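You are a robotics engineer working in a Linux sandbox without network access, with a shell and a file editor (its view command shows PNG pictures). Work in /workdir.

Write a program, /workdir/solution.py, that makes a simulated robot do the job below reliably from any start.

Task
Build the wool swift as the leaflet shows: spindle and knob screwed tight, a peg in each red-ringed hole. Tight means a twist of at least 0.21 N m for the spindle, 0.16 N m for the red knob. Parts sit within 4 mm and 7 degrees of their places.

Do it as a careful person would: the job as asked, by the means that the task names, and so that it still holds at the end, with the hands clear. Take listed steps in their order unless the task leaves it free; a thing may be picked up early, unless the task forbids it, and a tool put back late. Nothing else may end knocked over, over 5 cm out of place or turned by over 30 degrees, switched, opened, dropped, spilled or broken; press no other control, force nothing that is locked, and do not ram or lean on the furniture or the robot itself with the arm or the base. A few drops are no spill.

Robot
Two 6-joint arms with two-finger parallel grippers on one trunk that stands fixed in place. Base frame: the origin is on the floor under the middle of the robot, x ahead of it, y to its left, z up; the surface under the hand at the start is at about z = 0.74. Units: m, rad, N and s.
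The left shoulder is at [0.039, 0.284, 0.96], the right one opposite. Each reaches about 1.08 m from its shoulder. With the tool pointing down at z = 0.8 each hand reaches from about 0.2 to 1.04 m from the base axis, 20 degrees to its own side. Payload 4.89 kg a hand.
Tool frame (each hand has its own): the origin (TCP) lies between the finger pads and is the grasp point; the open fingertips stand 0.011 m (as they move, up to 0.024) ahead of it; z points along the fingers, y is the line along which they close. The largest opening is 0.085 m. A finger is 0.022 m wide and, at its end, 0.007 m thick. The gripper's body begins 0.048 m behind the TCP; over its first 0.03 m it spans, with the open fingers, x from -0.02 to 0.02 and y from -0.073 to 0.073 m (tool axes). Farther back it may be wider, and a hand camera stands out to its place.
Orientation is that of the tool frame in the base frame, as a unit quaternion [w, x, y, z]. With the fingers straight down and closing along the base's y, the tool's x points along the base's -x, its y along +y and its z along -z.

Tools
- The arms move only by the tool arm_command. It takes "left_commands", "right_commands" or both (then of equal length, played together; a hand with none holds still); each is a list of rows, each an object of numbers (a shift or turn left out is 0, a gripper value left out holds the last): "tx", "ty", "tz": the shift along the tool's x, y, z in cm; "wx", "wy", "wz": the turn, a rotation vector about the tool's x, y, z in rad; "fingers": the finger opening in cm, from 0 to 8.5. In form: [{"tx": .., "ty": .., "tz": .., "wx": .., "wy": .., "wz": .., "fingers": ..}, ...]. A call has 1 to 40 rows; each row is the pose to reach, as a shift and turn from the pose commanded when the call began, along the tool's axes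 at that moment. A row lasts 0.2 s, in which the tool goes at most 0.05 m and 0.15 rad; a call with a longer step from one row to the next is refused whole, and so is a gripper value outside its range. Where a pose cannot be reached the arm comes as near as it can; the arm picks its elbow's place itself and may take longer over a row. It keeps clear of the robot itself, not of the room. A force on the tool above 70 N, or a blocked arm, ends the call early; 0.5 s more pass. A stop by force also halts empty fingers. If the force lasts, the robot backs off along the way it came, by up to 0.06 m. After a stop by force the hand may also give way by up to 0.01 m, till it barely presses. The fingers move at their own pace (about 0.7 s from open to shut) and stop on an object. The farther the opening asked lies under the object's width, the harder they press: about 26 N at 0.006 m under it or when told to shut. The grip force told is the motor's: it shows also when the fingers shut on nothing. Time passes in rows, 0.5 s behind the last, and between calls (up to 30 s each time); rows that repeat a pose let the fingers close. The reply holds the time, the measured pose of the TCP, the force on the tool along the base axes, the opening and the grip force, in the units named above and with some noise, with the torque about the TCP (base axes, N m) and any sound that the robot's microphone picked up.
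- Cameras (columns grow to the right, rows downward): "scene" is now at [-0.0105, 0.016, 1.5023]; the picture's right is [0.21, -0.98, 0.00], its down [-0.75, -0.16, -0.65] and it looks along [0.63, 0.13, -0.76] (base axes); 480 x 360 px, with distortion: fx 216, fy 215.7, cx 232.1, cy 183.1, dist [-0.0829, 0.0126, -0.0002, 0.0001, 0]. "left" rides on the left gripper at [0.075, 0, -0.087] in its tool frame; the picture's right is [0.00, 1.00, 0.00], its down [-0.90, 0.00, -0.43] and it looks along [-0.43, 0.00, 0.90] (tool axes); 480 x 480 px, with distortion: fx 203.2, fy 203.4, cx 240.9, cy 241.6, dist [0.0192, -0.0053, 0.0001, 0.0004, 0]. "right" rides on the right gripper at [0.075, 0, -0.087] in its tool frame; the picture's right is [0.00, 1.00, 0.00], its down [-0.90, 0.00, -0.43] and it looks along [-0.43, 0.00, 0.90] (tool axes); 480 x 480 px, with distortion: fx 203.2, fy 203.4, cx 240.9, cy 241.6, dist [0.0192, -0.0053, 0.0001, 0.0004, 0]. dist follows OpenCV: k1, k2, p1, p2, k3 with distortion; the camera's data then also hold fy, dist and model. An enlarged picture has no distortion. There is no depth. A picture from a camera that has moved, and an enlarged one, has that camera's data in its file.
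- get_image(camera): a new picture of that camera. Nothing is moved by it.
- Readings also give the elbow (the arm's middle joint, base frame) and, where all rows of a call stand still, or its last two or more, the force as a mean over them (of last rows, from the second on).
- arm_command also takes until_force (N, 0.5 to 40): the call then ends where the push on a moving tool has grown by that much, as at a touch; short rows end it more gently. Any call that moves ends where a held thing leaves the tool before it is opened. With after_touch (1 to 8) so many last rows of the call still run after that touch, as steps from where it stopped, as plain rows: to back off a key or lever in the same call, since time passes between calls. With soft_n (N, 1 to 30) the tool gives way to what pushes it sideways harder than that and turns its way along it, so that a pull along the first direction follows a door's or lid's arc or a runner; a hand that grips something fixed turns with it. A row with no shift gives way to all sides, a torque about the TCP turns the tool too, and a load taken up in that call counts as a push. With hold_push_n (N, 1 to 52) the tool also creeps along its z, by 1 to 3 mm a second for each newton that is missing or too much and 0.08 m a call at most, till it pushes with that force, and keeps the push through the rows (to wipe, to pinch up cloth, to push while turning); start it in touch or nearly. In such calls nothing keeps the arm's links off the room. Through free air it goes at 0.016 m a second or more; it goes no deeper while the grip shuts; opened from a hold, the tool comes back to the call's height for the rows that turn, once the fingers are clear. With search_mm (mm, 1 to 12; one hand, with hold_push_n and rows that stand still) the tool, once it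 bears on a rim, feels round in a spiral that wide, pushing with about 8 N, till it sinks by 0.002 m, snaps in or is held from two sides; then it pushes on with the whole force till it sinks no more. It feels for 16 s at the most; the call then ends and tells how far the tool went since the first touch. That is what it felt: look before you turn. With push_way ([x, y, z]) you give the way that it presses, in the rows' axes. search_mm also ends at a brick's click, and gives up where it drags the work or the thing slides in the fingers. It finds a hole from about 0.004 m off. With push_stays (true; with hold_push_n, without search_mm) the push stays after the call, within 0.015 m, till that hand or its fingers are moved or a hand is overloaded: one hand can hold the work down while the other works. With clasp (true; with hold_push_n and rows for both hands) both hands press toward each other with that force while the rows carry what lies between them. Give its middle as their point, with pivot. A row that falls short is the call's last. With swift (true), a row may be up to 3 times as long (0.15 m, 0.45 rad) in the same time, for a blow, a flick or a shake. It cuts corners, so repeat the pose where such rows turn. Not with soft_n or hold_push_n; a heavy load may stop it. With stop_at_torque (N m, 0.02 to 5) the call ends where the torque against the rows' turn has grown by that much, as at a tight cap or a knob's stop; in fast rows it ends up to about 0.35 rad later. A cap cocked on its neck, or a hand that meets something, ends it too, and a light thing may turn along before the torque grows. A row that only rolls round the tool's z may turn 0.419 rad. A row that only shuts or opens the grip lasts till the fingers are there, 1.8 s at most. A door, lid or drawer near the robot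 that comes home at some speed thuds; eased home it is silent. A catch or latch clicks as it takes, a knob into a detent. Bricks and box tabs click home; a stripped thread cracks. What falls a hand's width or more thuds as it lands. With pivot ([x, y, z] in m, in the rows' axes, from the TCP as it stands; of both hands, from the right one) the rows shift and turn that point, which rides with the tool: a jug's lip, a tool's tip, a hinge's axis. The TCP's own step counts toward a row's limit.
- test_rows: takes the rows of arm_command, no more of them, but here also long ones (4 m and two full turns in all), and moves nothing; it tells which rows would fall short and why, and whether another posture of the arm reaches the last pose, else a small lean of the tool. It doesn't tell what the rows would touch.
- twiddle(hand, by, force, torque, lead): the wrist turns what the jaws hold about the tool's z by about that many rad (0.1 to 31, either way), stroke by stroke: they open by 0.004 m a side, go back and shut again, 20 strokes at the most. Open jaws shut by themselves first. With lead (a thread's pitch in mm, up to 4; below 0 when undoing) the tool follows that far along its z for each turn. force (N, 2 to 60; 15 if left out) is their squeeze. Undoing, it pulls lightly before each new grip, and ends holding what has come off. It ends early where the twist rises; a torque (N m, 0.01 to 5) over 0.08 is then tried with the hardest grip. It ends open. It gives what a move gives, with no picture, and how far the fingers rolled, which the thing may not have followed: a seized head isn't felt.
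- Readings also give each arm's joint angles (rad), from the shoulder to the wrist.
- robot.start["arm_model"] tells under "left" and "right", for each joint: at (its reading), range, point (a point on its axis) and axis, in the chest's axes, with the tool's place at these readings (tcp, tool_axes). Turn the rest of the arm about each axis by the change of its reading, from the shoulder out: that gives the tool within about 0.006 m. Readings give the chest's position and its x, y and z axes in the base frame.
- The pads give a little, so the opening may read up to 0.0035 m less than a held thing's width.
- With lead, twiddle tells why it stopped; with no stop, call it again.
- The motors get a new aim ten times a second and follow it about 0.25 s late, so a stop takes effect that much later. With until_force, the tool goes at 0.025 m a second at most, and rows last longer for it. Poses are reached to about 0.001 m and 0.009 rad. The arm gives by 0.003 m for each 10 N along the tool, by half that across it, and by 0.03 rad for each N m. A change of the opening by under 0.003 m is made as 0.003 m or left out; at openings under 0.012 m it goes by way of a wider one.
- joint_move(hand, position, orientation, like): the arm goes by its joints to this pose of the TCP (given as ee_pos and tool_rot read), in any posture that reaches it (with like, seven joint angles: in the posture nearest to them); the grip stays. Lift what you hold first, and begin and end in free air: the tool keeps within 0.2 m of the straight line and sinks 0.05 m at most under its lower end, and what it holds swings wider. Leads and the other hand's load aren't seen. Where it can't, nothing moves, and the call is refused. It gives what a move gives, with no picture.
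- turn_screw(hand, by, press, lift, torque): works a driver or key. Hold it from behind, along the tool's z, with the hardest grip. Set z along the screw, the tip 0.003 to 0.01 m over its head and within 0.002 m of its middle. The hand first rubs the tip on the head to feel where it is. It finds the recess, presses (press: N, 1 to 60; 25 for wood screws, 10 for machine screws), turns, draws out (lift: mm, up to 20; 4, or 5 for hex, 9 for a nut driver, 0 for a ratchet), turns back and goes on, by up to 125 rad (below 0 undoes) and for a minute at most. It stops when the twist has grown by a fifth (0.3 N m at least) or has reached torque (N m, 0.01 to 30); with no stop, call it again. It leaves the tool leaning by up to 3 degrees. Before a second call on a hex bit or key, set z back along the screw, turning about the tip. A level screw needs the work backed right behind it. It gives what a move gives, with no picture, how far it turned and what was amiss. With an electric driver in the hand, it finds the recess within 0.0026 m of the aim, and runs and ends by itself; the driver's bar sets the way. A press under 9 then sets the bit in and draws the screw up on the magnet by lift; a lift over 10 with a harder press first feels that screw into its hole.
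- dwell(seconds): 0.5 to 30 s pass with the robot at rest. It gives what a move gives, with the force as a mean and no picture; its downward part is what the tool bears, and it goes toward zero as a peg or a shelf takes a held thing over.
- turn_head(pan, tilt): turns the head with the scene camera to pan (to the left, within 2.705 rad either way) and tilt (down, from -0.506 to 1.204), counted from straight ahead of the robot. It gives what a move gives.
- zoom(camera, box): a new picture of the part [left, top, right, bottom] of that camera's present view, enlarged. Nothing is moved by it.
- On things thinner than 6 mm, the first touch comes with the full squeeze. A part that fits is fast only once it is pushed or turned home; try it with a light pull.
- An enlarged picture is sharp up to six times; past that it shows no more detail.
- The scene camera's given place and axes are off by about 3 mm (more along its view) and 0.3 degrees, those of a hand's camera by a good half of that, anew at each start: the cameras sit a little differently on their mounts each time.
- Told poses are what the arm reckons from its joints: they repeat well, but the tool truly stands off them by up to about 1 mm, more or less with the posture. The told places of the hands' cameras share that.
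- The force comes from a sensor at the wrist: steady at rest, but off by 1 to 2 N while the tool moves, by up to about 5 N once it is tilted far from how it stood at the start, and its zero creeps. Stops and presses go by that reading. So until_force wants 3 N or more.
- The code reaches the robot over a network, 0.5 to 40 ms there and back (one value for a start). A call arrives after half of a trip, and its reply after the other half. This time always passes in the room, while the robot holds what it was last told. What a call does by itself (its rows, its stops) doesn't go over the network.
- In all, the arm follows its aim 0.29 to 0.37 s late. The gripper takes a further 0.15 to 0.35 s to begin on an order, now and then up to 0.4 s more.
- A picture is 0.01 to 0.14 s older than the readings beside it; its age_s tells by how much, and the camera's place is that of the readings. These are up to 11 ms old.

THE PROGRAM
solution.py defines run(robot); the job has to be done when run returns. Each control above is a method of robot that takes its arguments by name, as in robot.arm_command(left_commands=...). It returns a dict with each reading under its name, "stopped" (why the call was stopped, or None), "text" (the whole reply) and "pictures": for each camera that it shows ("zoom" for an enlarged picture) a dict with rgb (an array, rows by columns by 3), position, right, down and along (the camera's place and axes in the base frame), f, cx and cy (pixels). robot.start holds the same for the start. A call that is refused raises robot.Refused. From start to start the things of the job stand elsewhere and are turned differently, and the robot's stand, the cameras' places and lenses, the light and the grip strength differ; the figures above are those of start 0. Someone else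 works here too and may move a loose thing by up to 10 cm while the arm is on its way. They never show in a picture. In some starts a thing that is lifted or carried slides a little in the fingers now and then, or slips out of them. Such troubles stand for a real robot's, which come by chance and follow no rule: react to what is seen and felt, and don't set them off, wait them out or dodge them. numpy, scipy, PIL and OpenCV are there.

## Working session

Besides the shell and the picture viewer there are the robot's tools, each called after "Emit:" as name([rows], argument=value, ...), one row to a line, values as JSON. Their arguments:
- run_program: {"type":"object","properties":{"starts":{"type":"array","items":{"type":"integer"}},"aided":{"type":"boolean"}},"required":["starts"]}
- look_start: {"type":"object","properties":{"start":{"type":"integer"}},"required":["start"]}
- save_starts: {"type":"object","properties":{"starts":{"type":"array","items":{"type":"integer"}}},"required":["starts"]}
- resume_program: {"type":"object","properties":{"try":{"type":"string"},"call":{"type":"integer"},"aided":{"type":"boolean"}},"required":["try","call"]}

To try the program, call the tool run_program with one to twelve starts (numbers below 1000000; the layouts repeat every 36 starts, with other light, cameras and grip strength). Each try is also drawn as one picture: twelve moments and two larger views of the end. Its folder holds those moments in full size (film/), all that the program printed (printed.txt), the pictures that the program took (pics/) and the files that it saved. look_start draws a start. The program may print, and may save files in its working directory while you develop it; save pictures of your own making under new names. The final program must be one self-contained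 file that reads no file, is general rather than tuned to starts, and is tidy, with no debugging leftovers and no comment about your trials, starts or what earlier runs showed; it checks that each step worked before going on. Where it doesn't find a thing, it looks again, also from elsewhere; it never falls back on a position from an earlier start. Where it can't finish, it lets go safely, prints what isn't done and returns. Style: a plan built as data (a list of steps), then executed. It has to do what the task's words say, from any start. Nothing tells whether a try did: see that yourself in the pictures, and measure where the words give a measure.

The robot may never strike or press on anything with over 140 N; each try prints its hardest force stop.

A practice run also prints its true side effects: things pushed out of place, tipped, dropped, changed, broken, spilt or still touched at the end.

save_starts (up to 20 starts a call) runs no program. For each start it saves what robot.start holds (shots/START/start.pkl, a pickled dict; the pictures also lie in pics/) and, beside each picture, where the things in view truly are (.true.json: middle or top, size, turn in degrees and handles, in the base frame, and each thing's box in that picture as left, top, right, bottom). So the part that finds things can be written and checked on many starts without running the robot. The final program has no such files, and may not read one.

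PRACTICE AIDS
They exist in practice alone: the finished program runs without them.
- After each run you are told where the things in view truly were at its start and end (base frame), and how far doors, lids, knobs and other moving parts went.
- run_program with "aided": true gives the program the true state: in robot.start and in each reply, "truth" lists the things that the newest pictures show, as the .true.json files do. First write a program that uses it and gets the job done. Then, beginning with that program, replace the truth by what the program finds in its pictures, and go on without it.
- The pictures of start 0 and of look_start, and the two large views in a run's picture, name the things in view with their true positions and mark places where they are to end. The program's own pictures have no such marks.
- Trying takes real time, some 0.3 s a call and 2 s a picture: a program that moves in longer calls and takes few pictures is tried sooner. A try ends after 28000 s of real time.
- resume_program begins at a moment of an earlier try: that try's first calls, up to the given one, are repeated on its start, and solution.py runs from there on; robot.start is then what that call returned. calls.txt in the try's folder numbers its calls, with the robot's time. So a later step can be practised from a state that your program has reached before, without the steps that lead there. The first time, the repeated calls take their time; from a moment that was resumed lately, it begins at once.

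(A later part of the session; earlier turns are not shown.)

Emit:
run_program(starts=[20,21,22,23])

```text
start 20: the program ran to its end; ended at 1161 s after 355 calls; force stops 0; side effects: none; picture: runs/044_start20/film.png
truly, at the start (base frame, m): lower foot middle [0.609, 0.365, 0.753], turned -117.0 degrees; upper foot middle [0.481, 0.072, 0.753], turned 29.0 degrees; wooden spacer middle [0.627, -0.18, 0.775], turned -92.0 degrees; bearing ring middle [0.599, -0.116, 0.768], turned -92.0 degrees; dark arm middle [0.832, 0.302, 0.749], turned -90.0 degrees; pale arm middle [0.685, 0.634, 0.749], turned 7.0 degrees; brass collar middle [0.547, -0.176, 0.768], turned -92.0 degrees; peg middle [0.809, -0.125, 0.798], turned -92.0 degrees; peg middle [0.807, -0.185, 0.798], turned -92.0 degrees; peg middle [0.754, -0.123, 0.798], turned -92.0 degrees; peg middle [0.752, -0.183, 0.798], turned -92.0 degrees; spindle middle [0.711, 0.122, 0.753], turned 174.0 degrees; red knob middle [0.691, -0.185, 0.776], turned -92.0 degrees; parts board middle [0.673, -0.149, 0.752], turned -92.0 degrees; wool skein middle [1.06, 0.37, 0.767], turned -83.0 degrees
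truly, at the end (base frame, m): lower foot middle [0.447, 0.168, 0.753], turned -151.0 degrees; upper foot middle [0.447, 0.168, 0.753], turned -60.0 degrees; wooden spacer middle [0.446, 0.168, 0.791], turned -71.0 degrees; dark arm middle [0.447, 0.168, 0.82], turned 74.0 degrees; pale arm middle [0.446, 0.168, 0.82], turned -16.0 degrees; brass collar middle [0.447, 0.168, 0.833], turned -43.0 degrees; peg middle [0.591, 0.127, 0.863], turned -76.0 degrees; peg middle [0.302, 0.21, 0.863], turned -47.0 degrees; peg middle [0.406, 0.024, 0.863], turned -75.0 degrees; peg middle [0.488, 0.313, 0.863], turned -46.0 degrees; spindle middle [0.447, 0.168, 0.798], turned -147.0 degrees; red knob middle [0.447, 0.168, 0.852], turned -73.0 degrees; lavender basket middle [0.62, -0.745, 0.775], turned -90.0 degrees; sieve plate middle [0.56, -0.83, 0.752], turned -90.0 degrees; onion dome middle [0.715, -0.745, 0.775], turned -90.0 degrees; spirit burner middle [0.565, -0.915, 0.762], turned -90.0 degrees
Done: find the parts.
Done: lay the lower foot, notch up.
Done: check the cameras.
Done: lay the upper foot across it.
Done: stand the spindle in the feet.
Done: screw the spindle tight.
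Done: slide on the wooden spacer.
Done: slide on the bearing ring.
Done: slide on the dark arm, notch up.
Done: lay the pale arm across it.
Done: slide on the brass collar.
Done: set the red knob on the spindle.
Done: screw the knob tight.
Done: set the arms between the feet.
Done: put in peg 1.
Done: put in peg 2.
Done: put in peg 3.
Done: put in peg 4.
Done: check the arms' angle.
Done: move the hands clear.

start 21: the program ran to its end; ended at 1129 s after 397 calls; force stops 0; side effects: none; picture: runs/044_start21/film.png
truly, at the start (base frame, m): lower foot middle [0.826, 0.21, 0.753], turned 161.0 degrees; upper foot middle [0.782, 0.0, 0.753], turned 8.0 degrees; wooden spacer middle [0.751, -0.192, 0.775], turned -109.0 degrees; bearing ring middle [0.742, -0.124, 0.768], turned -109.0 degrees; dark arm middle [0.868, 0.469, 0.749], turned 147.0 degrees; pale arm middle [0.691, 0.645, 0.749], turned 175.0 degrees; brass collar middle [0.675, -0.167, 0.768], turned -109.0 degrees; peg middle [0.941, -0.191, 0.798], turned -109.0 degrees; peg middle [0.922, -0.248, 0.798], turned -109.0 degrees; peg middle [0.889, -0.174, 0.798], turned -109.0 degrees; peg middle [0.87, -0.23, 0.798], turned -109.0 degrees; spindle middle [0.612, 0.19, 0.752], turned 61.0 degrees; red knob middle [0.811, -0.216, 0.776], turned -109.0 degrees; parts board middle [0.804, -0.176, 0.752], turned -109.0 degrees
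truly, at the end (base frame, m): lower foot middle [0.532, 0.05, 0.753], turned -152.0 degrees; upper foot middle [0.532, 0.05, 0.753], turned -62.0 degrees; wooden spacer middle [0.532, 0.05, 0.791], turned -132.0 degrees; bearing ring middle [0.532, 0.05, 0.806], turned -111.0 degrees; dark arm middle [0.532, 0.05, 0.82], turned 73.0 degrees; pale arm middle [0.532, 0.05, 0.82], turned 164.0 degrees; brass collar middle [0.532, 0.05, 0.833], turned -86.0 degrees; peg middle [0.388, 0.093, 0.863], turned -76.0 degrees; peg middle [0.676, 0.008, 0.863], turned -106.0 degrees; peg middle [0.575, 0.194, 0.863], turned -75.0 degrees; peg middle [0.489, -0.094, 0.863], turned -106.0 degrees; spindle middle [0.532, 0.05, 0.798], turned 90.0 degrees; red knob middle [0.532, 0.05, 0.852], turned -137.0 degrees
Done: find the parts.
Done: lay the lower foot, notch up.
Done: check the cameras.
Done: lay the upper foot across it.
Trouble: the spindle is not seen where it was expected.
Looking for the spindle.
Trouble: the spindle is not seen where it was expected.
Done: stand the spindle in the feet.
Done: screw the spindle tight.
Done: slide on the wooden spacer.
Done: slide on the bearing ring.
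Done: slide on the dark arm, notch up.
Done: lay the pale arm across it.
Done: slide on the brass collar.
Done: set the red knob on the spindle.
Done: screw the knob tight.
Done: set the arms between the feet.
Done: put in peg 1.
Done: put in peg 2.
Done: put in peg 3.
Done: put in peg 4.
Done: check the arms' angle.
Done: move the hands clear.

start 22: the program ran to its end; ended at 1495 s after 563 calls; force stops 0; side effects: none; picture: runs/044_start22/film.png
truly, at the start (base frame, m): lower foot middle [0.907, 0.356, 0.753], turned 125.0 degrees; upper foot middle [0.768, 0.169, 0.753], turned 87.0 degrees; wooden spacer middle [0.76, -0.162, 0.775], turned -90.0 degrees; bearing ring middle [0.73, -0.1, 0.768], turned -90.0 degrees; dark arm middle [0.81, 0.532, 0.749], turned 0.0 degrees; pale arm middle [0.809, 0.653, 0.749], turned -164.0 degrees; brass collar middle [0.68, -0.162, 0.768], turned -90.0 degrees; peg middle [0.94, -0.1, 0.798], turned -90.0 degrees; peg middle [0.94, -0.16, 0.798], turned -90.0 degrees; peg middle [0.885, -0.1, 0.798], turned -90.0 degrees; peg middle [0.885, -0.16, 0.798], turned -90.0 degrees; spindle middle [0.662, -0.245, 0.753], turned -99.0 degrees; red knob middle [0.825, -0.165, 0.776], turned -90.0 degrees
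truly, at the end (base frame, m): lower foot middle [0.511, 0.114, 0.753], turned -136.0 degrees; upper foot middle [0.512, 0.114, 0.753], turned -45.0 degrees; wooden spacer middle [0.511, 0.113, 0.791], turned -87.0 degrees; bearing ring middle [0.511, 0.113, 0.806], turned -97.0 degrees; dark arm middle [0.511, 0.113, 0.82], turned -92.0 degrees; pale arm middle [0.511, 0.113, 0.82], turned 178.0 degrees; brass collar middle [0.512, 0.114, 0.833], turned -48.0 degrees; peg middle [0.361, 0.118, 0.863], turned -63.0 degrees; peg middle [0.661, 0.109, 0.863], turned -76.0 degrees; peg middle [0.516, 0.263, 0.863], turned -108.0 degrees; peg middle [0.507, -0.037, 0.863], turned -58.0 degrees; spindle middle [0.511, 0.114, 0.798], turned 101.0 degrees; red knob middle [0.511, 0.114, 0.852], turned -66.0 degrees; sieve plate middle [0.66, -0.83, 0.752], turned -90.0 degrees; lavender basket middle [0.72, -0.745, 0.775], turned -90.0 degrees
Done: find the parts.
Done: lay the lower foot, notch up.
Done: check the cameras.
Done: lay the upper foot across it.
Done: stand the spindle in the feet.
Done: screw the spindle tight.
Trouble: the spacer is not seen where it was expected.
Looking for the spacer.
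Done: slide on the wooden spacer.
Done: slide on the bearing ring.
Done: slide on the dark arm, notch up.
Done: lay the pale arm across it.
Done: slide on the brass collar.
Done: set the red knob on the spindle.
Done: screw the knob tight.
Done: set the arms between the feet.
Done: put in peg 1.
Trouble: the peg 2 does not go in.
Trouble: the peg 2 is not seen where it was expected.
Looking for the peg 2.
Done: put in peg 2.
Done: put in peg 3.
Done: put in peg 4.
Done: check the arms' angle.
Done: move the hands clear.

start 23: the program ran to its end; ended at 1164 s after 382 calls; force stops 0; side effects: none; picture: runs/044_start23/film.png
truly, at the start (base frame, m): lower foot middle [0.883, 0.15, 0.753], turned 68.0 degrees; upper foot middle [0.695, -0.02, 0.753], turned 93.0 degrees; wooden spacer middle [0.633, -0.293, 0.775], turned -107.0 degrees; bearing ring middle [0.621, -0.225, 0.768], turned -107.0 degrees; dark arm middle [0.753, 0.397, 0.749], turned -5.0 degrees; pale arm middle [0.778, 0.546, 0.749], turned 173.0 degrees; brass collar middle [0.556, -0.271, 0.768], turned -107.0 degrees; peg middle [0.823, -0.285, 0.798], turned -107.0 degrees; peg middle [0.806, -0.343, 0.798], turned -107.0 degrees; peg middle [0.77, -0.269, 0.798], turned -107.0 degrees; peg middle [0.753, -0.327, 0.798], turned -107.0 degrees; spindle middle [0.871, -0.081, 0.753], turned -177.0 degrees; red knob middle [0.694, -0.315, 0.776], turned -107.0 degrees; parts board middle [0.685, -0.275, 0.752], turned -107.0 degrees
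truly, at the end (base frame, m): lower foot middle [0.513, 0.115, 0.753], turned 43.0 degrees; upper foot middle [0.514, 0.115, 0.753], turned 133.0 degrees; wooden spacer middle [0.514, 0.115, 0.791], turned -73.0 degrees; bearing ring middle [0.513, 0.115, 0.806], turned -83.0 degrees; dark arm middle [0.514, 0.115, 0.82], turned -91.0 degrees; pale arm middle [0.514, 0.115, 0.82], turned 179.0 degrees; brass collar middle [0.513, 0.115, 0.833], turned -62.0 degrees; peg middle [0.664, 0.114, 0.863], turned -76.0 degrees; peg middle [0.364, 0.116, 0.863], turned -61.0 degrees; peg middle [0.511, -0.035, 0.863], turned -93.0 degrees; peg middle [0.516, 0.265, 0.863], turned -59.0 degrees; spindle middle [0.513, 0.115, 0.798], turned 175.0 degrees; red knob middle [0.513, 0.115, 0.852], turned -92.0 degrees
Done: find the parts.
Done: lay the lower foot, notch up.
Done: check the cameras.
Done: lay the upper foot across it.
Done: stand the spindle in the feet.
Done: screw the spindle tight.
Done: slide on the wooden spacer.
Done: slide on the bearing ring.
Done: slide on the dark arm, notch up.
Done: lay the pale arm across it.
Done: slide on the brass collar.
Done: set the red knob on the spindle.
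Done: screw the knob tight.
Done: set the arms between the feet.
Looking for the peg 1.
Done: put in peg 1.
Done: put in peg 2.
Looking for the peg 3.
Done: put in peg 3.
Looking for the peg 4.
Done: put in peg 4.
Done: check the arms' angle.
Done: move the hands clear.
```

View /workdir/runs/044_start20/film.png

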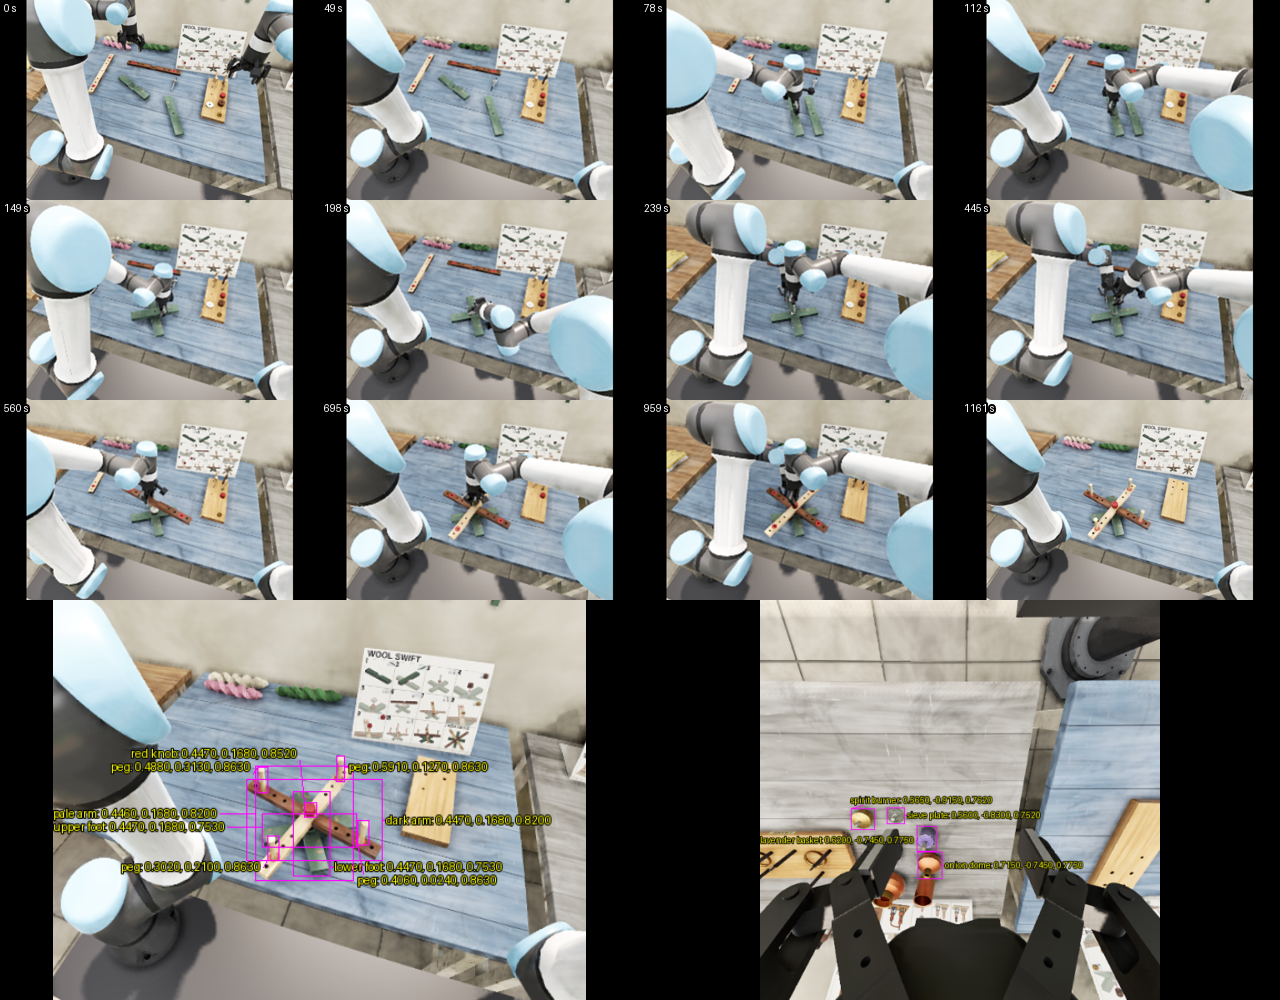

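```bash
cd /workdir && ls runs/044_start20 runs/044_start20/film; ls runs/044_start20/pics | wc -l; tail -5 runs/044_start20/calls.txt; sed -n 520,1000p solution.py
```

```text
runs/044_start20:
calls.txt
film
film.png
pics
printed.txt
solution.py

runs/044_start20/film:
00_0s.png
01_49s.png
02_78s.png
03_112s.png
04_149s.png
05_198s.png
06_239s.png
07_445s.png
08_560s.png
09_695s.png
10_959s.png
11_1161s.png
164
351 1151.9 s arm_command
352 1151.9 s zoom
353 1154.6 s arm_command
354 1154.6 s zoom
355 1161.3 s arm_command
            self.strength = np.linalg.norm(colour[:, 2:] - colour[:, :-2], axis=-1) / 2

    def shifts(self, twists, centre):
        """Pixels by which each stroke moves along its normal, for each small motion about a centre."""
        moves = twists[:, None, :3] + np.cross(twists[:, None, 3:], self.points - centre)
        moved = self.picture.pixels(self.points + moves * 0.01)
        return ((moved - self.pixels) * self.normals).sum(-1).T / 0.01

    def votes(self, shifts, slack):
        """For each column of shifts, the summed edge evidence within some slack of the shifted strokes."""
        evidence = self.strength / (self.strength + 0.03)
        width = 2 * int(round(slack * np.median(self.scale))) + 1
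        evidence = cv2.blur(cv2.dilate(evidence, np.ones((1, width), np.uint8)), (width, 1))
        columns = np.clip(np.rint(shifts).astype(int) + self.half, 0, 2 * self.half)
        return np.take_along_axis(evidence, columns, 1).sum(0)

    def nearest(self, slack):
        """The offset in pixels of the best edge near each stroke, and the trust in it."""
        strength = self.strength
        offsets = np.arange(1 - self.half, self.half)
        left, middle, right = strength[:, :-2], strength[:, 1:-1], strength[:, 2:]
        width = np.maximum(slack * self.scale, 1.2)[:, None]
        merit = (middle >= left) * (middle > right) * middle / (middle + 0.02) * np.exp(-0.5 * (offsets / width) ** 2)
        rows, best = np.arange(len(merit)), merit.argmax(1)
        left, middle, right = left[rows, best], middle[rows, best], right[rows, best]
        fraction = np.clip((right - left) / np.maximum(2 * (2 * middle - left - right), 1e-6), -0.5, 0.5)
        return offsets[best] + fraction, merit[rows, best]


def twists_of(axes, shift=(0, 0, 0), turn=(0, 0, 0)):
    """Motions along and about the axes of a pose, by these mm and degrees; those of size zero are left out."""
    rows = [np.r_[axis * size * MM, 0, 0, 0] for axis, size in zip(axes[:3, :3].T, shift) if size]
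    rows += [np.r_[0, 0, 0, axis * size * DEG] for axis, size in zip(axes[:3, :3].T, turn) if size]
    return np.array(rows).reshape(-1, 6)


def motion(twist, centre):
    return frame(centre + twist[:3], twist[3:]) @ frame(-centre)


@dataclass
class Match:
    """The motion that brings a model onto the picture's edges, and the share of strokes that found one,
    taken for the motion that they pin down worst."""
    motion: np.ndarray
    support: float
    strokes: int


def match(pictures, bodies, others, centre, wide, fine):
    """Fits rigidly joined bodies: a search over the wide motions, then least squares over all motions."""
    points = np.vstack([carry(pose, np.array(shape.strokes)[:, 0]) for shape, pose in bodies]) - centre
    travels = np.linalg.norm(wide[:, None, :3] + np.cross(wide[:, None, 3:], points), axis=-1).max(-1)
    fineness, shares = (20, (1.0, 0.22)) if len(wide) < 5 else (6, (1.0, 0.5, 0.25, 0.12))

    def profiles(moved, reach):
        placed = [(shape, moved @ pose) for shape, pose in bodies]
        found = [EdgeProfiles(picture, placed, others, reach) for picture in pictures]
        return [each for each in found if len(each.points)]

    moved = np.eye(4)
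    for share in shares:
        slack = max(share * travels.max() / fineness, 0.15 * MM)
        steps = [spread(-share, share, 2.001 * slack / travel) for travel in travels]
        grid = np.stack(np.meshgrid(*steps), -1).reshape(-1, len(wide))
        views = profiles(moved, share * travels.sum())
        if not views:
            return Match(np.eye(4), 0.0, 0)
        votes = sum(view.votes(view.shifts(wide, carry(moved, centre)) @ grid.T, slack) for view in views)
        best = grid[np.argmax(votes * (1 - 0.01 * (grid ** 2).sum(-1)))]
        moved = motion(best @ wide, carry(moved, centre)) @ moved

    twists = np.vstack([wide, fine])
    total = np.zeros(len(twists))
    for slack in (0.9, 0.6, 0.4, 0.3, 0.3):
        views = profiles(moved, (slack + 0.5) * 2 * MM)
        if not views:
            return Match(np.eye(4), 0.0, 0)
        shifts = np.vstack([view.shifts(twists, carry(moved, centre)) for view in views])
        offsets, trust = np.hstack([view.nearest(slack * MM) for view in views])
        weighted = shifts.T * trust / 1.5 ** 2
        step = np.linalg.solve(weighted @ shifts + np.eye(len(twists)), weighted @ offsets - total)
        total += step
        moved = motion(step @ twists, carry(moved, centre)) @ moved
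    trust = np.hstack([view.nearest(0.5 * MM)[1] for view in views])
    telling = np.c_[np.ones(len(trust)), shifts[:, :len(wide)] ** 2]
    return Match(moved, float(((trust > 0.25) @ telling / (telling.sum(0) + 1e-9)).min()), len(trust))


def best_of(matches):
    """The best of some matches, taken in the order of their likelihood; a good one ends the choice."""
    best = None
    for found in matches:
        if best is None or found.support > best.support + 0.08:
            best = found
        if best.support > WELL_MATCHED:
            break
    return best


def mount_correction(pictures, shape, pose, others):
    """How the camera truly sits, from pictures of one resting part taken with the hand turned differently."""
    mount_sizes, part_twists = ((2.5, 2.5, 2.5), (0.25, 0.25, 0.25)), twists_of(np.eye(4), (9, 9, 0.3), (0, 0, 3))
    lying = twists_of(np.eye(4), (10, 10, 8), (0, 0, 2))
    centre = pose[:3, 3]
    rows, offsets, trusts, correction = [], [], [], inverse(pictures[0].told) @ pictures[0].pose
    for picture in pictures:
        found = match([picture], [(shape, pose)], others, centre, lying, twists_of(np.eye(4), turn=(0.3, 0.3, 0)))
        if found.support < MATCHED:
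            continue
        view = EdgeProfiles(picture, [(shape, found.motion @ pose)], others, MM)
        offset, trust = view.nearest(0.3 * MM)
        expected = picture.pixels(carry(inverse(found.motion), view.points))
        offsets.append(offset + ((view.pixels - expected) * view.normals).sum(-1))
        trusts.append(trust)
        rows.append(np.hstack([-view.shifts(twists_of(picture.pose, *mount_sizes), picture.eye),
                               view.shifts(part_twists, centre)]))
    if len(rows) < 3:
        raise Trouble("too few good pictures to check the camera's mount")
    shifts, offsets = np.vstack(rows), np.hstack(offsets)
    weighted = shifts.T * np.hstack(trusts) / 3.0 ** 2
    step = np.linalg.solve(weighted @ shifts + np.eye(shifts.shape[1]), weighted @ offsets)
    if np.average((shifts @ step - offsets) ** 2, weights=np.hstack(trusts)) > 2.5 ** 2:
        raise Trouble("the pictures for checking the camera's mount disagree")
    return correction @ motion(step[:6] @ twists_of(np.eye(4), *mount_sizes), np.zeros(3))


# ---------------------------------------------------------------- finding things anywhere on the table

HEIGHT_PLAY = twists_of(np.eye(4), (0, 0, 0.5))


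def likeness(rgb, colour):
    """How well colours agree with a colour's spans, from 0 to 1."""
    red, green, blue = np.moveaxis(rgb + 0.02, -1, 0)
    miss = 0.0
    for value, (low, high), soft in zip((np.log(red / green), np.log(blue / green), green), colour, (0.05, 0.04, 0.12)):
        miss = miss + ((value - np.clip(value, low, high)) / soft) ** 2
    return np.exp(-miss)


def colour_share(pictures, kind, pose, others=()):
    """How well the visible spots of a thing show its colour."""
    points = carry(pose, kind.spots)
    found = [likeness(picture.colours_at(points), kind.colour)[picture.shows(points, (), others)]
             for picture in pictures]
    found = np.hstack(found)
    return float(found.mean()) if len(found) else 0.5


class TopView:
    """Pictures merged into a view from above of one level: its colours and its edges in eight directions."""
    CELL = 3 * MM
    LOW, HIGH = np.array([0.15, -0.66]), np.array([1.2, 1.08])

    def __init__(self, pictures, height):
        cells = np.rint((self.HIGH - self.LOW) / self.CELL).astype(int)
        xs, ys = (low + (np.arange(2 * count) - 0.5) * self.CELL / 2 for low, count in zip(self.LOW, cells))
        fine = np.stack([*np.meshgrid(xs, ys, indexing="ij"), np.full((len(xs), len(ys)), height)], -1)
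        self.steepness = np.zeros(cells, np.float32)
        self.rgb = np.zeros((*cells, 3), np.float32)
        self.edges = np.zeros((8, *cells), np.float32)
        for picture in pictures:
            self.add(picture, fine, tuple(cells[::-1]))

    def add(self, picture, fine, size):
        sparse = fine[2::4, 2::4]
        shown = picture.shows(sparse.reshape(-1, 3)).reshape(sparse.shape[:2]).astype(np.uint8)
        steepness = cv2.erode(shown, np.ones((3, 3), np.uint8)) * unit(picture.eye - sparse)[..., 2]
        steepness = cv2.resize(steepness.astype(np.float32), size, interpolation=cv2.INTER_NEAREST)
        better = steepness > self.steepness
        rgb = picture.colours(picture.pixels(fine))
        down, across = (cv2.Sobel(rgb, cv2.CV_32F, *order) / 8 for order in ((0, 1), (1, 0)))
        xx, yy, xy = (down ** 2).sum(-1), (across ** 2).sum(-1), (down * across).sum(-1)
        size_of_change = np.sqrt(np.hypot(xx - yy, 2 * xy))
        direction = np.arctan2(2 * xy, xx - yy) / 2
        for index in range(8):
            agreement = np.maximum(np.cos(2 * (direction - index * np.pi / 8)), 0) ** 2
            evidence = cv2.dilate(agreement * size_of_change / (size_of_change + 0.04), np.ones((3, 3), np.uint8))
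            self.edges[index][better] = cv2.resize(evidence, size, interpolation=cv2.INTER_AREA)[better]
        self.rgb[better] = cv2.resize(rgb, size, interpolation=cv2.INTER_AREA)[better]
        self.steepness = np.maximum(self.steepness, steepness)

    def blank(self, points):
        """Gives the surroundings of these points the colour of no part."""
        taken = np.zeros(self.steepness.shape, np.uint8)
        cells = np.clip(np.rint((points[:, :2] - self.LOW) / self.CELL).astype(int), 0, np.array(taken.shape) - 1)
        taken[tuple(cells.T)] = 1
        self.rgb[cv2.dilate(taken, np.ones((5, 5), np.uint8)) > 0] = (0, 0, 1)

    def candidates(self, kind, rest):
        """The most likely poses of a thing that rests so, best first."""
        eye = carry(inverse(rest), Z * 9.0)
        strokes = kind.shape.edges(eye)
        for solid in kind.shape.solids:
            strokes = strokes[~solid.hides(eye, strokes[:, 0], -0.3 * MM)]
        heights = carry(rest, strokes[:, 0])[:, 2]
        strokes = strokes[np.abs(heights - level_of(kind, rest)) < 11 * MM]
        strokes = strokes[np.linspace(0, len(strokes) - 1, min(len(strokes), 70)).astype(int)]
        rim = int(kind.radius / self.CELL) + 3
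        layers = np.pad(np.vstack([self.edges, likeness(self.rgb, kind.colour)[None].astype(np.float32)]),
                        ((0, 0), (rim, rim), (rim, rim)))
        rows, columns = self.steepness.shape

        def mean_under(points, layer_numbers):
            total = np.zeros((rows, columns), np.float32)
            for (row, column), layer in zip(np.rint(points[:, :2] / self.CELL).astype(int) + rim, layer_numbers):
                total += layers[layer, row:row + rows, column:column + columns]
            return total / len(points)

        best, best_yaw = np.zeros((2, rows, columns), np.float32)
        for yaw in spread(0, kind.period_at(rest), 5 * MM / kind.radius)[:-1]:
            pose = spin(Z * yaw) @ rest
            spans = strokes[:, 1] @ pose[:3, :3].T
            directions = np.rint(np.arctan2(spans[:, 1], spans[:, 0]) / (np.pi / 8) + 4).astype(int) % 8
            score = (mean_under(carry(pose, strokes[:, 0]), directions)
                     * (0.15 + mean_under(carry(pose, kind.spots), itertools.repeat(8))))
            best_yaw[score > best] = yaw
            best = np.maximum(best, score)
        for _ in range(80):
            row, column = np.unravel_index(best.argmax(), best.shape)
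            yield frame((*(self.LOW + self.CELL * np.array([row, column])), 0), Z * best_yaw[row, column]) @ rest
            cv2.circle(best, (int(column), int(row)), max(4, int(0.3 * kind.radius / self.CELL)), 0.0, -1)

    def table_edges(self):
        """Where the blue top ends toward the robot, to the right and to the left."""
        red, _, blue = np.moveaxis(self.rgb + 0.02, -1, 0)
        blueness = np.log(blue / red)
        xs, ys = (low + self.CELL * np.arange(count) for low, count in zip(self.LOW, red.shape))
        seen = (self.steepness > 0) & (ys > -0.3) & (ys < 0.7)
        rows = np.flatnonzero((seen.sum(1) > 100) & (xs < 0.6))
        by_row = np.array([np.median(blueness[row, seen[row]]) for row in rows])
        strong = [i for i in range(3, len(rows) - 5)
                  if np.median(by_row[i:i + 5]) - np.median(by_row[max(i - 5, 0):i]) > 0.07]
        front = rows[strong[0] + np.argmax(np.diff(by_row)[strong[0] - 1:strong[0] + 5]) if strong else 3]
        by_column = np.sort(np.where(self.steepness > 0, blueness, -1)[front:], 0)[-40]
        on_top = ys[by_column > np.median(by_column) - 0.12]
        return xs[front], on_top[0], on_top[-1]


def level_of(kind, rest):
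    """The height at which a resting thing shows its outline best."""
    return float(carry(rest, kind.spots)[:, 2].mean())


def lengthwise(pose):
    """The bearing of a resting thing's long axis."""
    return bearing(pose[:3, 0] if is_upright(pose) else pose[:3, 2])


def flat_twists(kind, pose, reach, turn=None):
    """The motions left to a thing that rests on a top: along it and, unless it is an upright ring, about its normal."""
    turn = turn or min(reach * MM / kind.radius, kind.period_at(pose) / 2, 23 * DEG) / DEG
    return twists_of(spin(Z * lengthwise(pose)), (reach, reach, 0), (0, 0, turn))


def loose_twists(kind, pose, reach):
    """All motions of a thing that may lie askew, each moving its outline by up to so many mm."""
    points = np.array(kind.shape.strokes)[:, 0]
    turns = [reach * MM / np.linalg.norm(np.cross(points, axis), axis=-1).max() / DEG for axis in (X, Y, Z)]
    return twists_of(pose, (reach, reach, reach), np.minimum(turns, 25) * (1, 1, not kind.is_round))


def shows_notch(pictures, pose, others):
    """Whether a foot has a notch on top; None if that is hidden."""
    views = [EdgeProfiles(picture, [(notch_shape(), pose)], others, 2 * MM) for picture in pictures]
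    edges = np.hstack([view.strength.max(1) for view in views])
    return np.median(edges) > 0.028 if len(edges) > 3 else None


def shows_bore(picture, pose):
    """Whether the knob has a dark bore in its upper face."""
    face = carry(pose, Z * np.sign(pose[2, 2]) * 12 * MM)
    middle, ring = (np.median(picture.colours_at(face + radius * MM * level_directions(45))[:, 0])
                    for radius in (1.5, 8))
    return middle < 0.6 * ring


def side_agrees(pictures, kind, pose, others=()):
    """The two feet look the same but for the notch on top, and the knob's two ends but for the bore."""
    if kind is KNOB and is_upright(pose):
        return shows_bore(pictures[0], pose) == (pose[2, 2] < 0)
    if kind in (FOOT_BELOW, FOOT_ABOVE):
        return shows_notch(pictures, pose, others) in (None, kind is FOOT_BELOW)
    return True


def looks_right(picture, part, found, others):
    """Whether a match shows the part and not something like it. Glare may hide the colour of one that fits well."""
    look = ([picture], part.kind, found.motion @ part.pose, others)
    return side_agrees(*look) and (found.support > WELL_MATCHED or colour_share(*look) > 0.3)


def refit(pictures, kind, pose, reach, others=()):
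    """The merit and the pose of a resting thing, fitted within so many mm of a guess."""
    points = carry(pose, kind.spots)
    near = [picture for picture in pictures if picture.shows(points).any()]
    if not near:
        return 0.0, pose
    if kind.is_round:
        near = [max(near, key=lambda picture: picture.shows(points).sum() + unit(picture.eye - pose[:3, 3])[2])]
    found = match(near, [(kind.shape, pose)], others, pose[:3, 3], flat_twists(kind, pose, reach), HEIGHT_PLAY)
    fitted = found.motion @ pose
    merit = found.support * colour_share(near, kind, fitted, others) * side_agrees(near, kind, fitted, others)
    return merit, raised(fitted, pose[2, 3] - fitted[2, 3])


# ---------------------------------------------------------------- one arm

DOWN = spin(Y * np.pi)
MOST_LEAN = 58 * DEG
ROW_KEYS = ("tx", "ty", "tz", "wx", "wy", "wz")


def pointing(place, yaw=0.0, lean=(0, 0, 0)):
    """A tool pose: fingers down, turned by yaw about the vertical, then leant by a rotation vector."""
    return frame(place, lean) @ spin(Z * yaw) @ DOWN


@dataclass
class Posture:
    """The arm's joints from the wrist to the elbow, its heading, its wrist's roll and the reach to spare."""
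    joints: np.ndarray
    heading: float
    roll: float
    spare: float


class Arm:
    """Moves one hand, and takes pictures with its camera."""

    def __init__(self, link, side):
        self.link, self.side = link, side
        model = link.state["arm_model"][side]
        points = np.array(model["point"]) + link.state["chest position"]
        across = np.array(model["axis"][1])
        self.base = points[0]
        self.offset = (points[5] - self.base) @ across
        self.upper, self.fore = (np.linalg.norm(np.cross(points[b] - points[a], across)) for a, b in ((1, 3), (3, 4)))
        self.wrist = np.linalg.norm(points[6, :2] - points[5, :2])
        self.length = points[5, 2] - self.pose[2, 3]
        self.roll_limit = model["range"][6][1] - 0.08
        self.outward = np.sign(self.base[1])
        first = link.state["pictures"][side]
        self.lens = np.array([first["f"], first["cx"], first["cy"], *first["rgb"].shape[1::-1]], float)
        self.mount = inverse(self.pose) @ Picture(first, None, []).told
        self.correction = self.held = self.grasp = None
        self.width = self.open_to = self.rest_moment = 0.0
        self.aim, self.aim_checks = self.pose, 1

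    def reading(self, name):
        return self.link.state[f"{self.side}_{name}"]

    @property
    def pose(self):
        w, x, y, z = self.reading("tool_rot")
        return frame(self.reading("ee_pos"), Rotation.from_quat([x, y, z, w]).as_rotvec())

    @property
    def opening(self):
        return float(self.reading("grip_width"))

    def posture(self, pose):
        """The elbow-up posture that reaches a tool pose, or None."""
        fingers = pose[:3, 2]
        last = pose[:3, 3] - self.length * fingers
        span = np.linalg.norm((last - self.base)[:2])
        if span < 0.3:
            return None
        heading = bearing(last - self.base) - np.arcsin(self.offset / span)
        ahead = np.array([np.cos(heading), np.sin(heading), 0])
        across = np.cross(Z, ahead)
        link = unit(np.cross(fingers, across))
        middle = last - self.wrist * link
        first = middle - self.offset * across
        reach = np.linalg.norm(first - self.base)
        spare = self.upper + self.fore - reach
        roll = float(np.arctan2(np.cross(pose[:3, 0], -link) @ fingers, -link @ pose[:3, 0]))
        if spare < 2 * MM or reach < 0.2 or abs(roll) > self.roll_limit or abs(fingers @ across) > 0.9:
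            return None
        lift = np.arccos((self.upper ** 2 + reach ** 2 - self.fore ** 2) / (2 * self.upper * reach))
        elbow = self.base + self.upper * carry(spin(-across * lift), (first - self.base) / reach)
        return Posture(np.array([last, middle, first, elbow]), heading, roll, spare)

    def strain(self, pose):
        """How awkward a tool pose is; infinite under the other arm, or if it or the place above is out of reach."""
        lean = angle_between(pose[:3, 2], -Z)
        posture = lean < MOST_LEAN and self.posture(raised(pose, 0.05)) and self.posture(pose)
        if not posture:
            return np.inf
        from_other = ((posture.joints[:3] - self.base * (1, -1, 1)) @ unit(X + self.outward * Y)).min()
        return (lean / (30 * DEG) + crowding(posture.spare, 2 * MM, 0.06) + crowding(from_other, 0.15, 0.22)
                + 0.1 * abs(posture.roll) - posture.spare + 0.7)

    def within_reach(self, pose):
        """The pose, drawn toward the arm's base as far as is needed to reach it."""
        inward = unit((self.base - pose[:3, 3]) * (1, 1, 0))
        return next((drawn for step in range(15) if self.posture(drawn := frame(inward * step * 0.01) @ pose)), pose)

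    def overhead(self, place):
        """The tool pose that points down at a place, or as near as it reaches, with the wrist not rolled."""
        pose = self.within_reach(pointing(place, bearing(place - self.base)))
        posture = self.posture(pose)
        if posture is None:
            raise Trouble(f"the {self.side} arm does not reach far enough")
        return pose @ spin(Z * posture.roll)

    def between(self, start, end, shares):
        """Poses on the straight way, with the wrist rolling the way round that its joint allows."""
        def parts(pose):
            lean = swing(-Z, pose[:3, 2])
            yaw = bearing(-(spin(-lean) @ pose)[:3, 0])
            posture = self.posture(pose)
            near = posture.heading + posture.roll if posture else bearing(pose[:3, 3] - self.base)
            return np.r_[pose[:3, 3], lean, near + wrapped(yaw - near)]
        first, second = parts(start), parts(end)
        if callable(shares):
            change = second - first
            shares = shares(np.linalg.norm(change[:3]), np.linalg.norm(change[3:6]) + abs(change[6]))
        mixes = [first + share * (second - first) for share in shares]
        return [pointing(mix[:3], mix[6], mix[3:6]) for mix in mixes]

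    def leg(self, start, end, step):
        def shares(distance, angle):
            count = int(np.ceil(max(distance / step, angle / 0.13, 1)))
            return np.arange(1, count + 1) / count
        return self.between(start, end, shares)

    def play(self, poses, fingers=None, **options):
        """Sends poses as rows, in as many calls as they need. Tells why the arm was stopped, if it was."""
        while poses:
            rows = []
            for pose in poses[:40]:
                change = inverse(self.aim) @ pose
                turn = turn_of(change)
                if np.linalg.norm(turn) > 2.9:
                    break
                rows.append(dict(zip(ROW_KEYS, np.r_[change[:3, 3] * 100, turn].tolist())))
                if fingers is not None:
                    rows[-1]["fingers"] = 100 * min(fingers, 85 * MM)
            stopped = self.link.call("arm_command", **{f"{self.side}_commands": rows}, **options)["stopped"]
            if stopped:
                self.lose_aim()
                return stopped
            self.aim, poses = poses[len(rows) - 1], poses[len(rows):]
        return None

    def lose_aim(self):
        self.aim, self.aim_checks = self.pose, 1

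    def check_aim(self):
        """Rows count from the commanded pose, which is not told. In free air the measured one scatters round it."""
        error = inverse(self.aim) @ self.pose
        if np.linalg.norm(error[:3, 3]) > 1.5 * MM or np.linalg.norm(turn_of(error)) > 0.015:
            return self.lose_aim()
        self.aim_checks = min(self.aim_checks + 1, 5)
        self.aim = self.aim @ frame(error[:3, 3] / self.aim_checks, turn_of(error) / self.aim_checks)

    def move(self, *waypoints, fingers=None, step=0.04):
        """Goes through the waypoints in free air. Short last rows make the arm end where it was sent."""
        end = waypoints[-1]
        before = waypoints[-2] if len(waypoints) > 1 else self.aim
        back = before[:3, 3] - end[:3, 3]
        back = unit(back) if np.linalg.norm(back) > 6 * MM else Z
        poses = []
        for start, goal in itertools.pairwise([self.aim, *waypoints[:-1], frame(back * 6 * MM) @ end]):
            poses += self.leg(start, goal, step)
        stopped = self.play(poses + [frame(back * 3 * MM) @ end, end, end], fingers)
        if stopped:
            raise Trouble(f"the {self.side} arm was stopped on its way: {stopped}")
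        self.check_aim()
        if gap(self.pose, end) > 0.02:
            raise Trouble(f"the {self.side} arm fell short of its goal")

    def settle(self, goal):
        """Goes to a goal nearby as exactly as the arm can."""
        for _ in range(3):
            self.move(goal)
            error = inverse(goal) @ self.pose
            if np.linalg.norm(error[:2, 3]) < 0.4 * MM and np.linalg.norm(turn_of(error)) < 0.005:
                break
```

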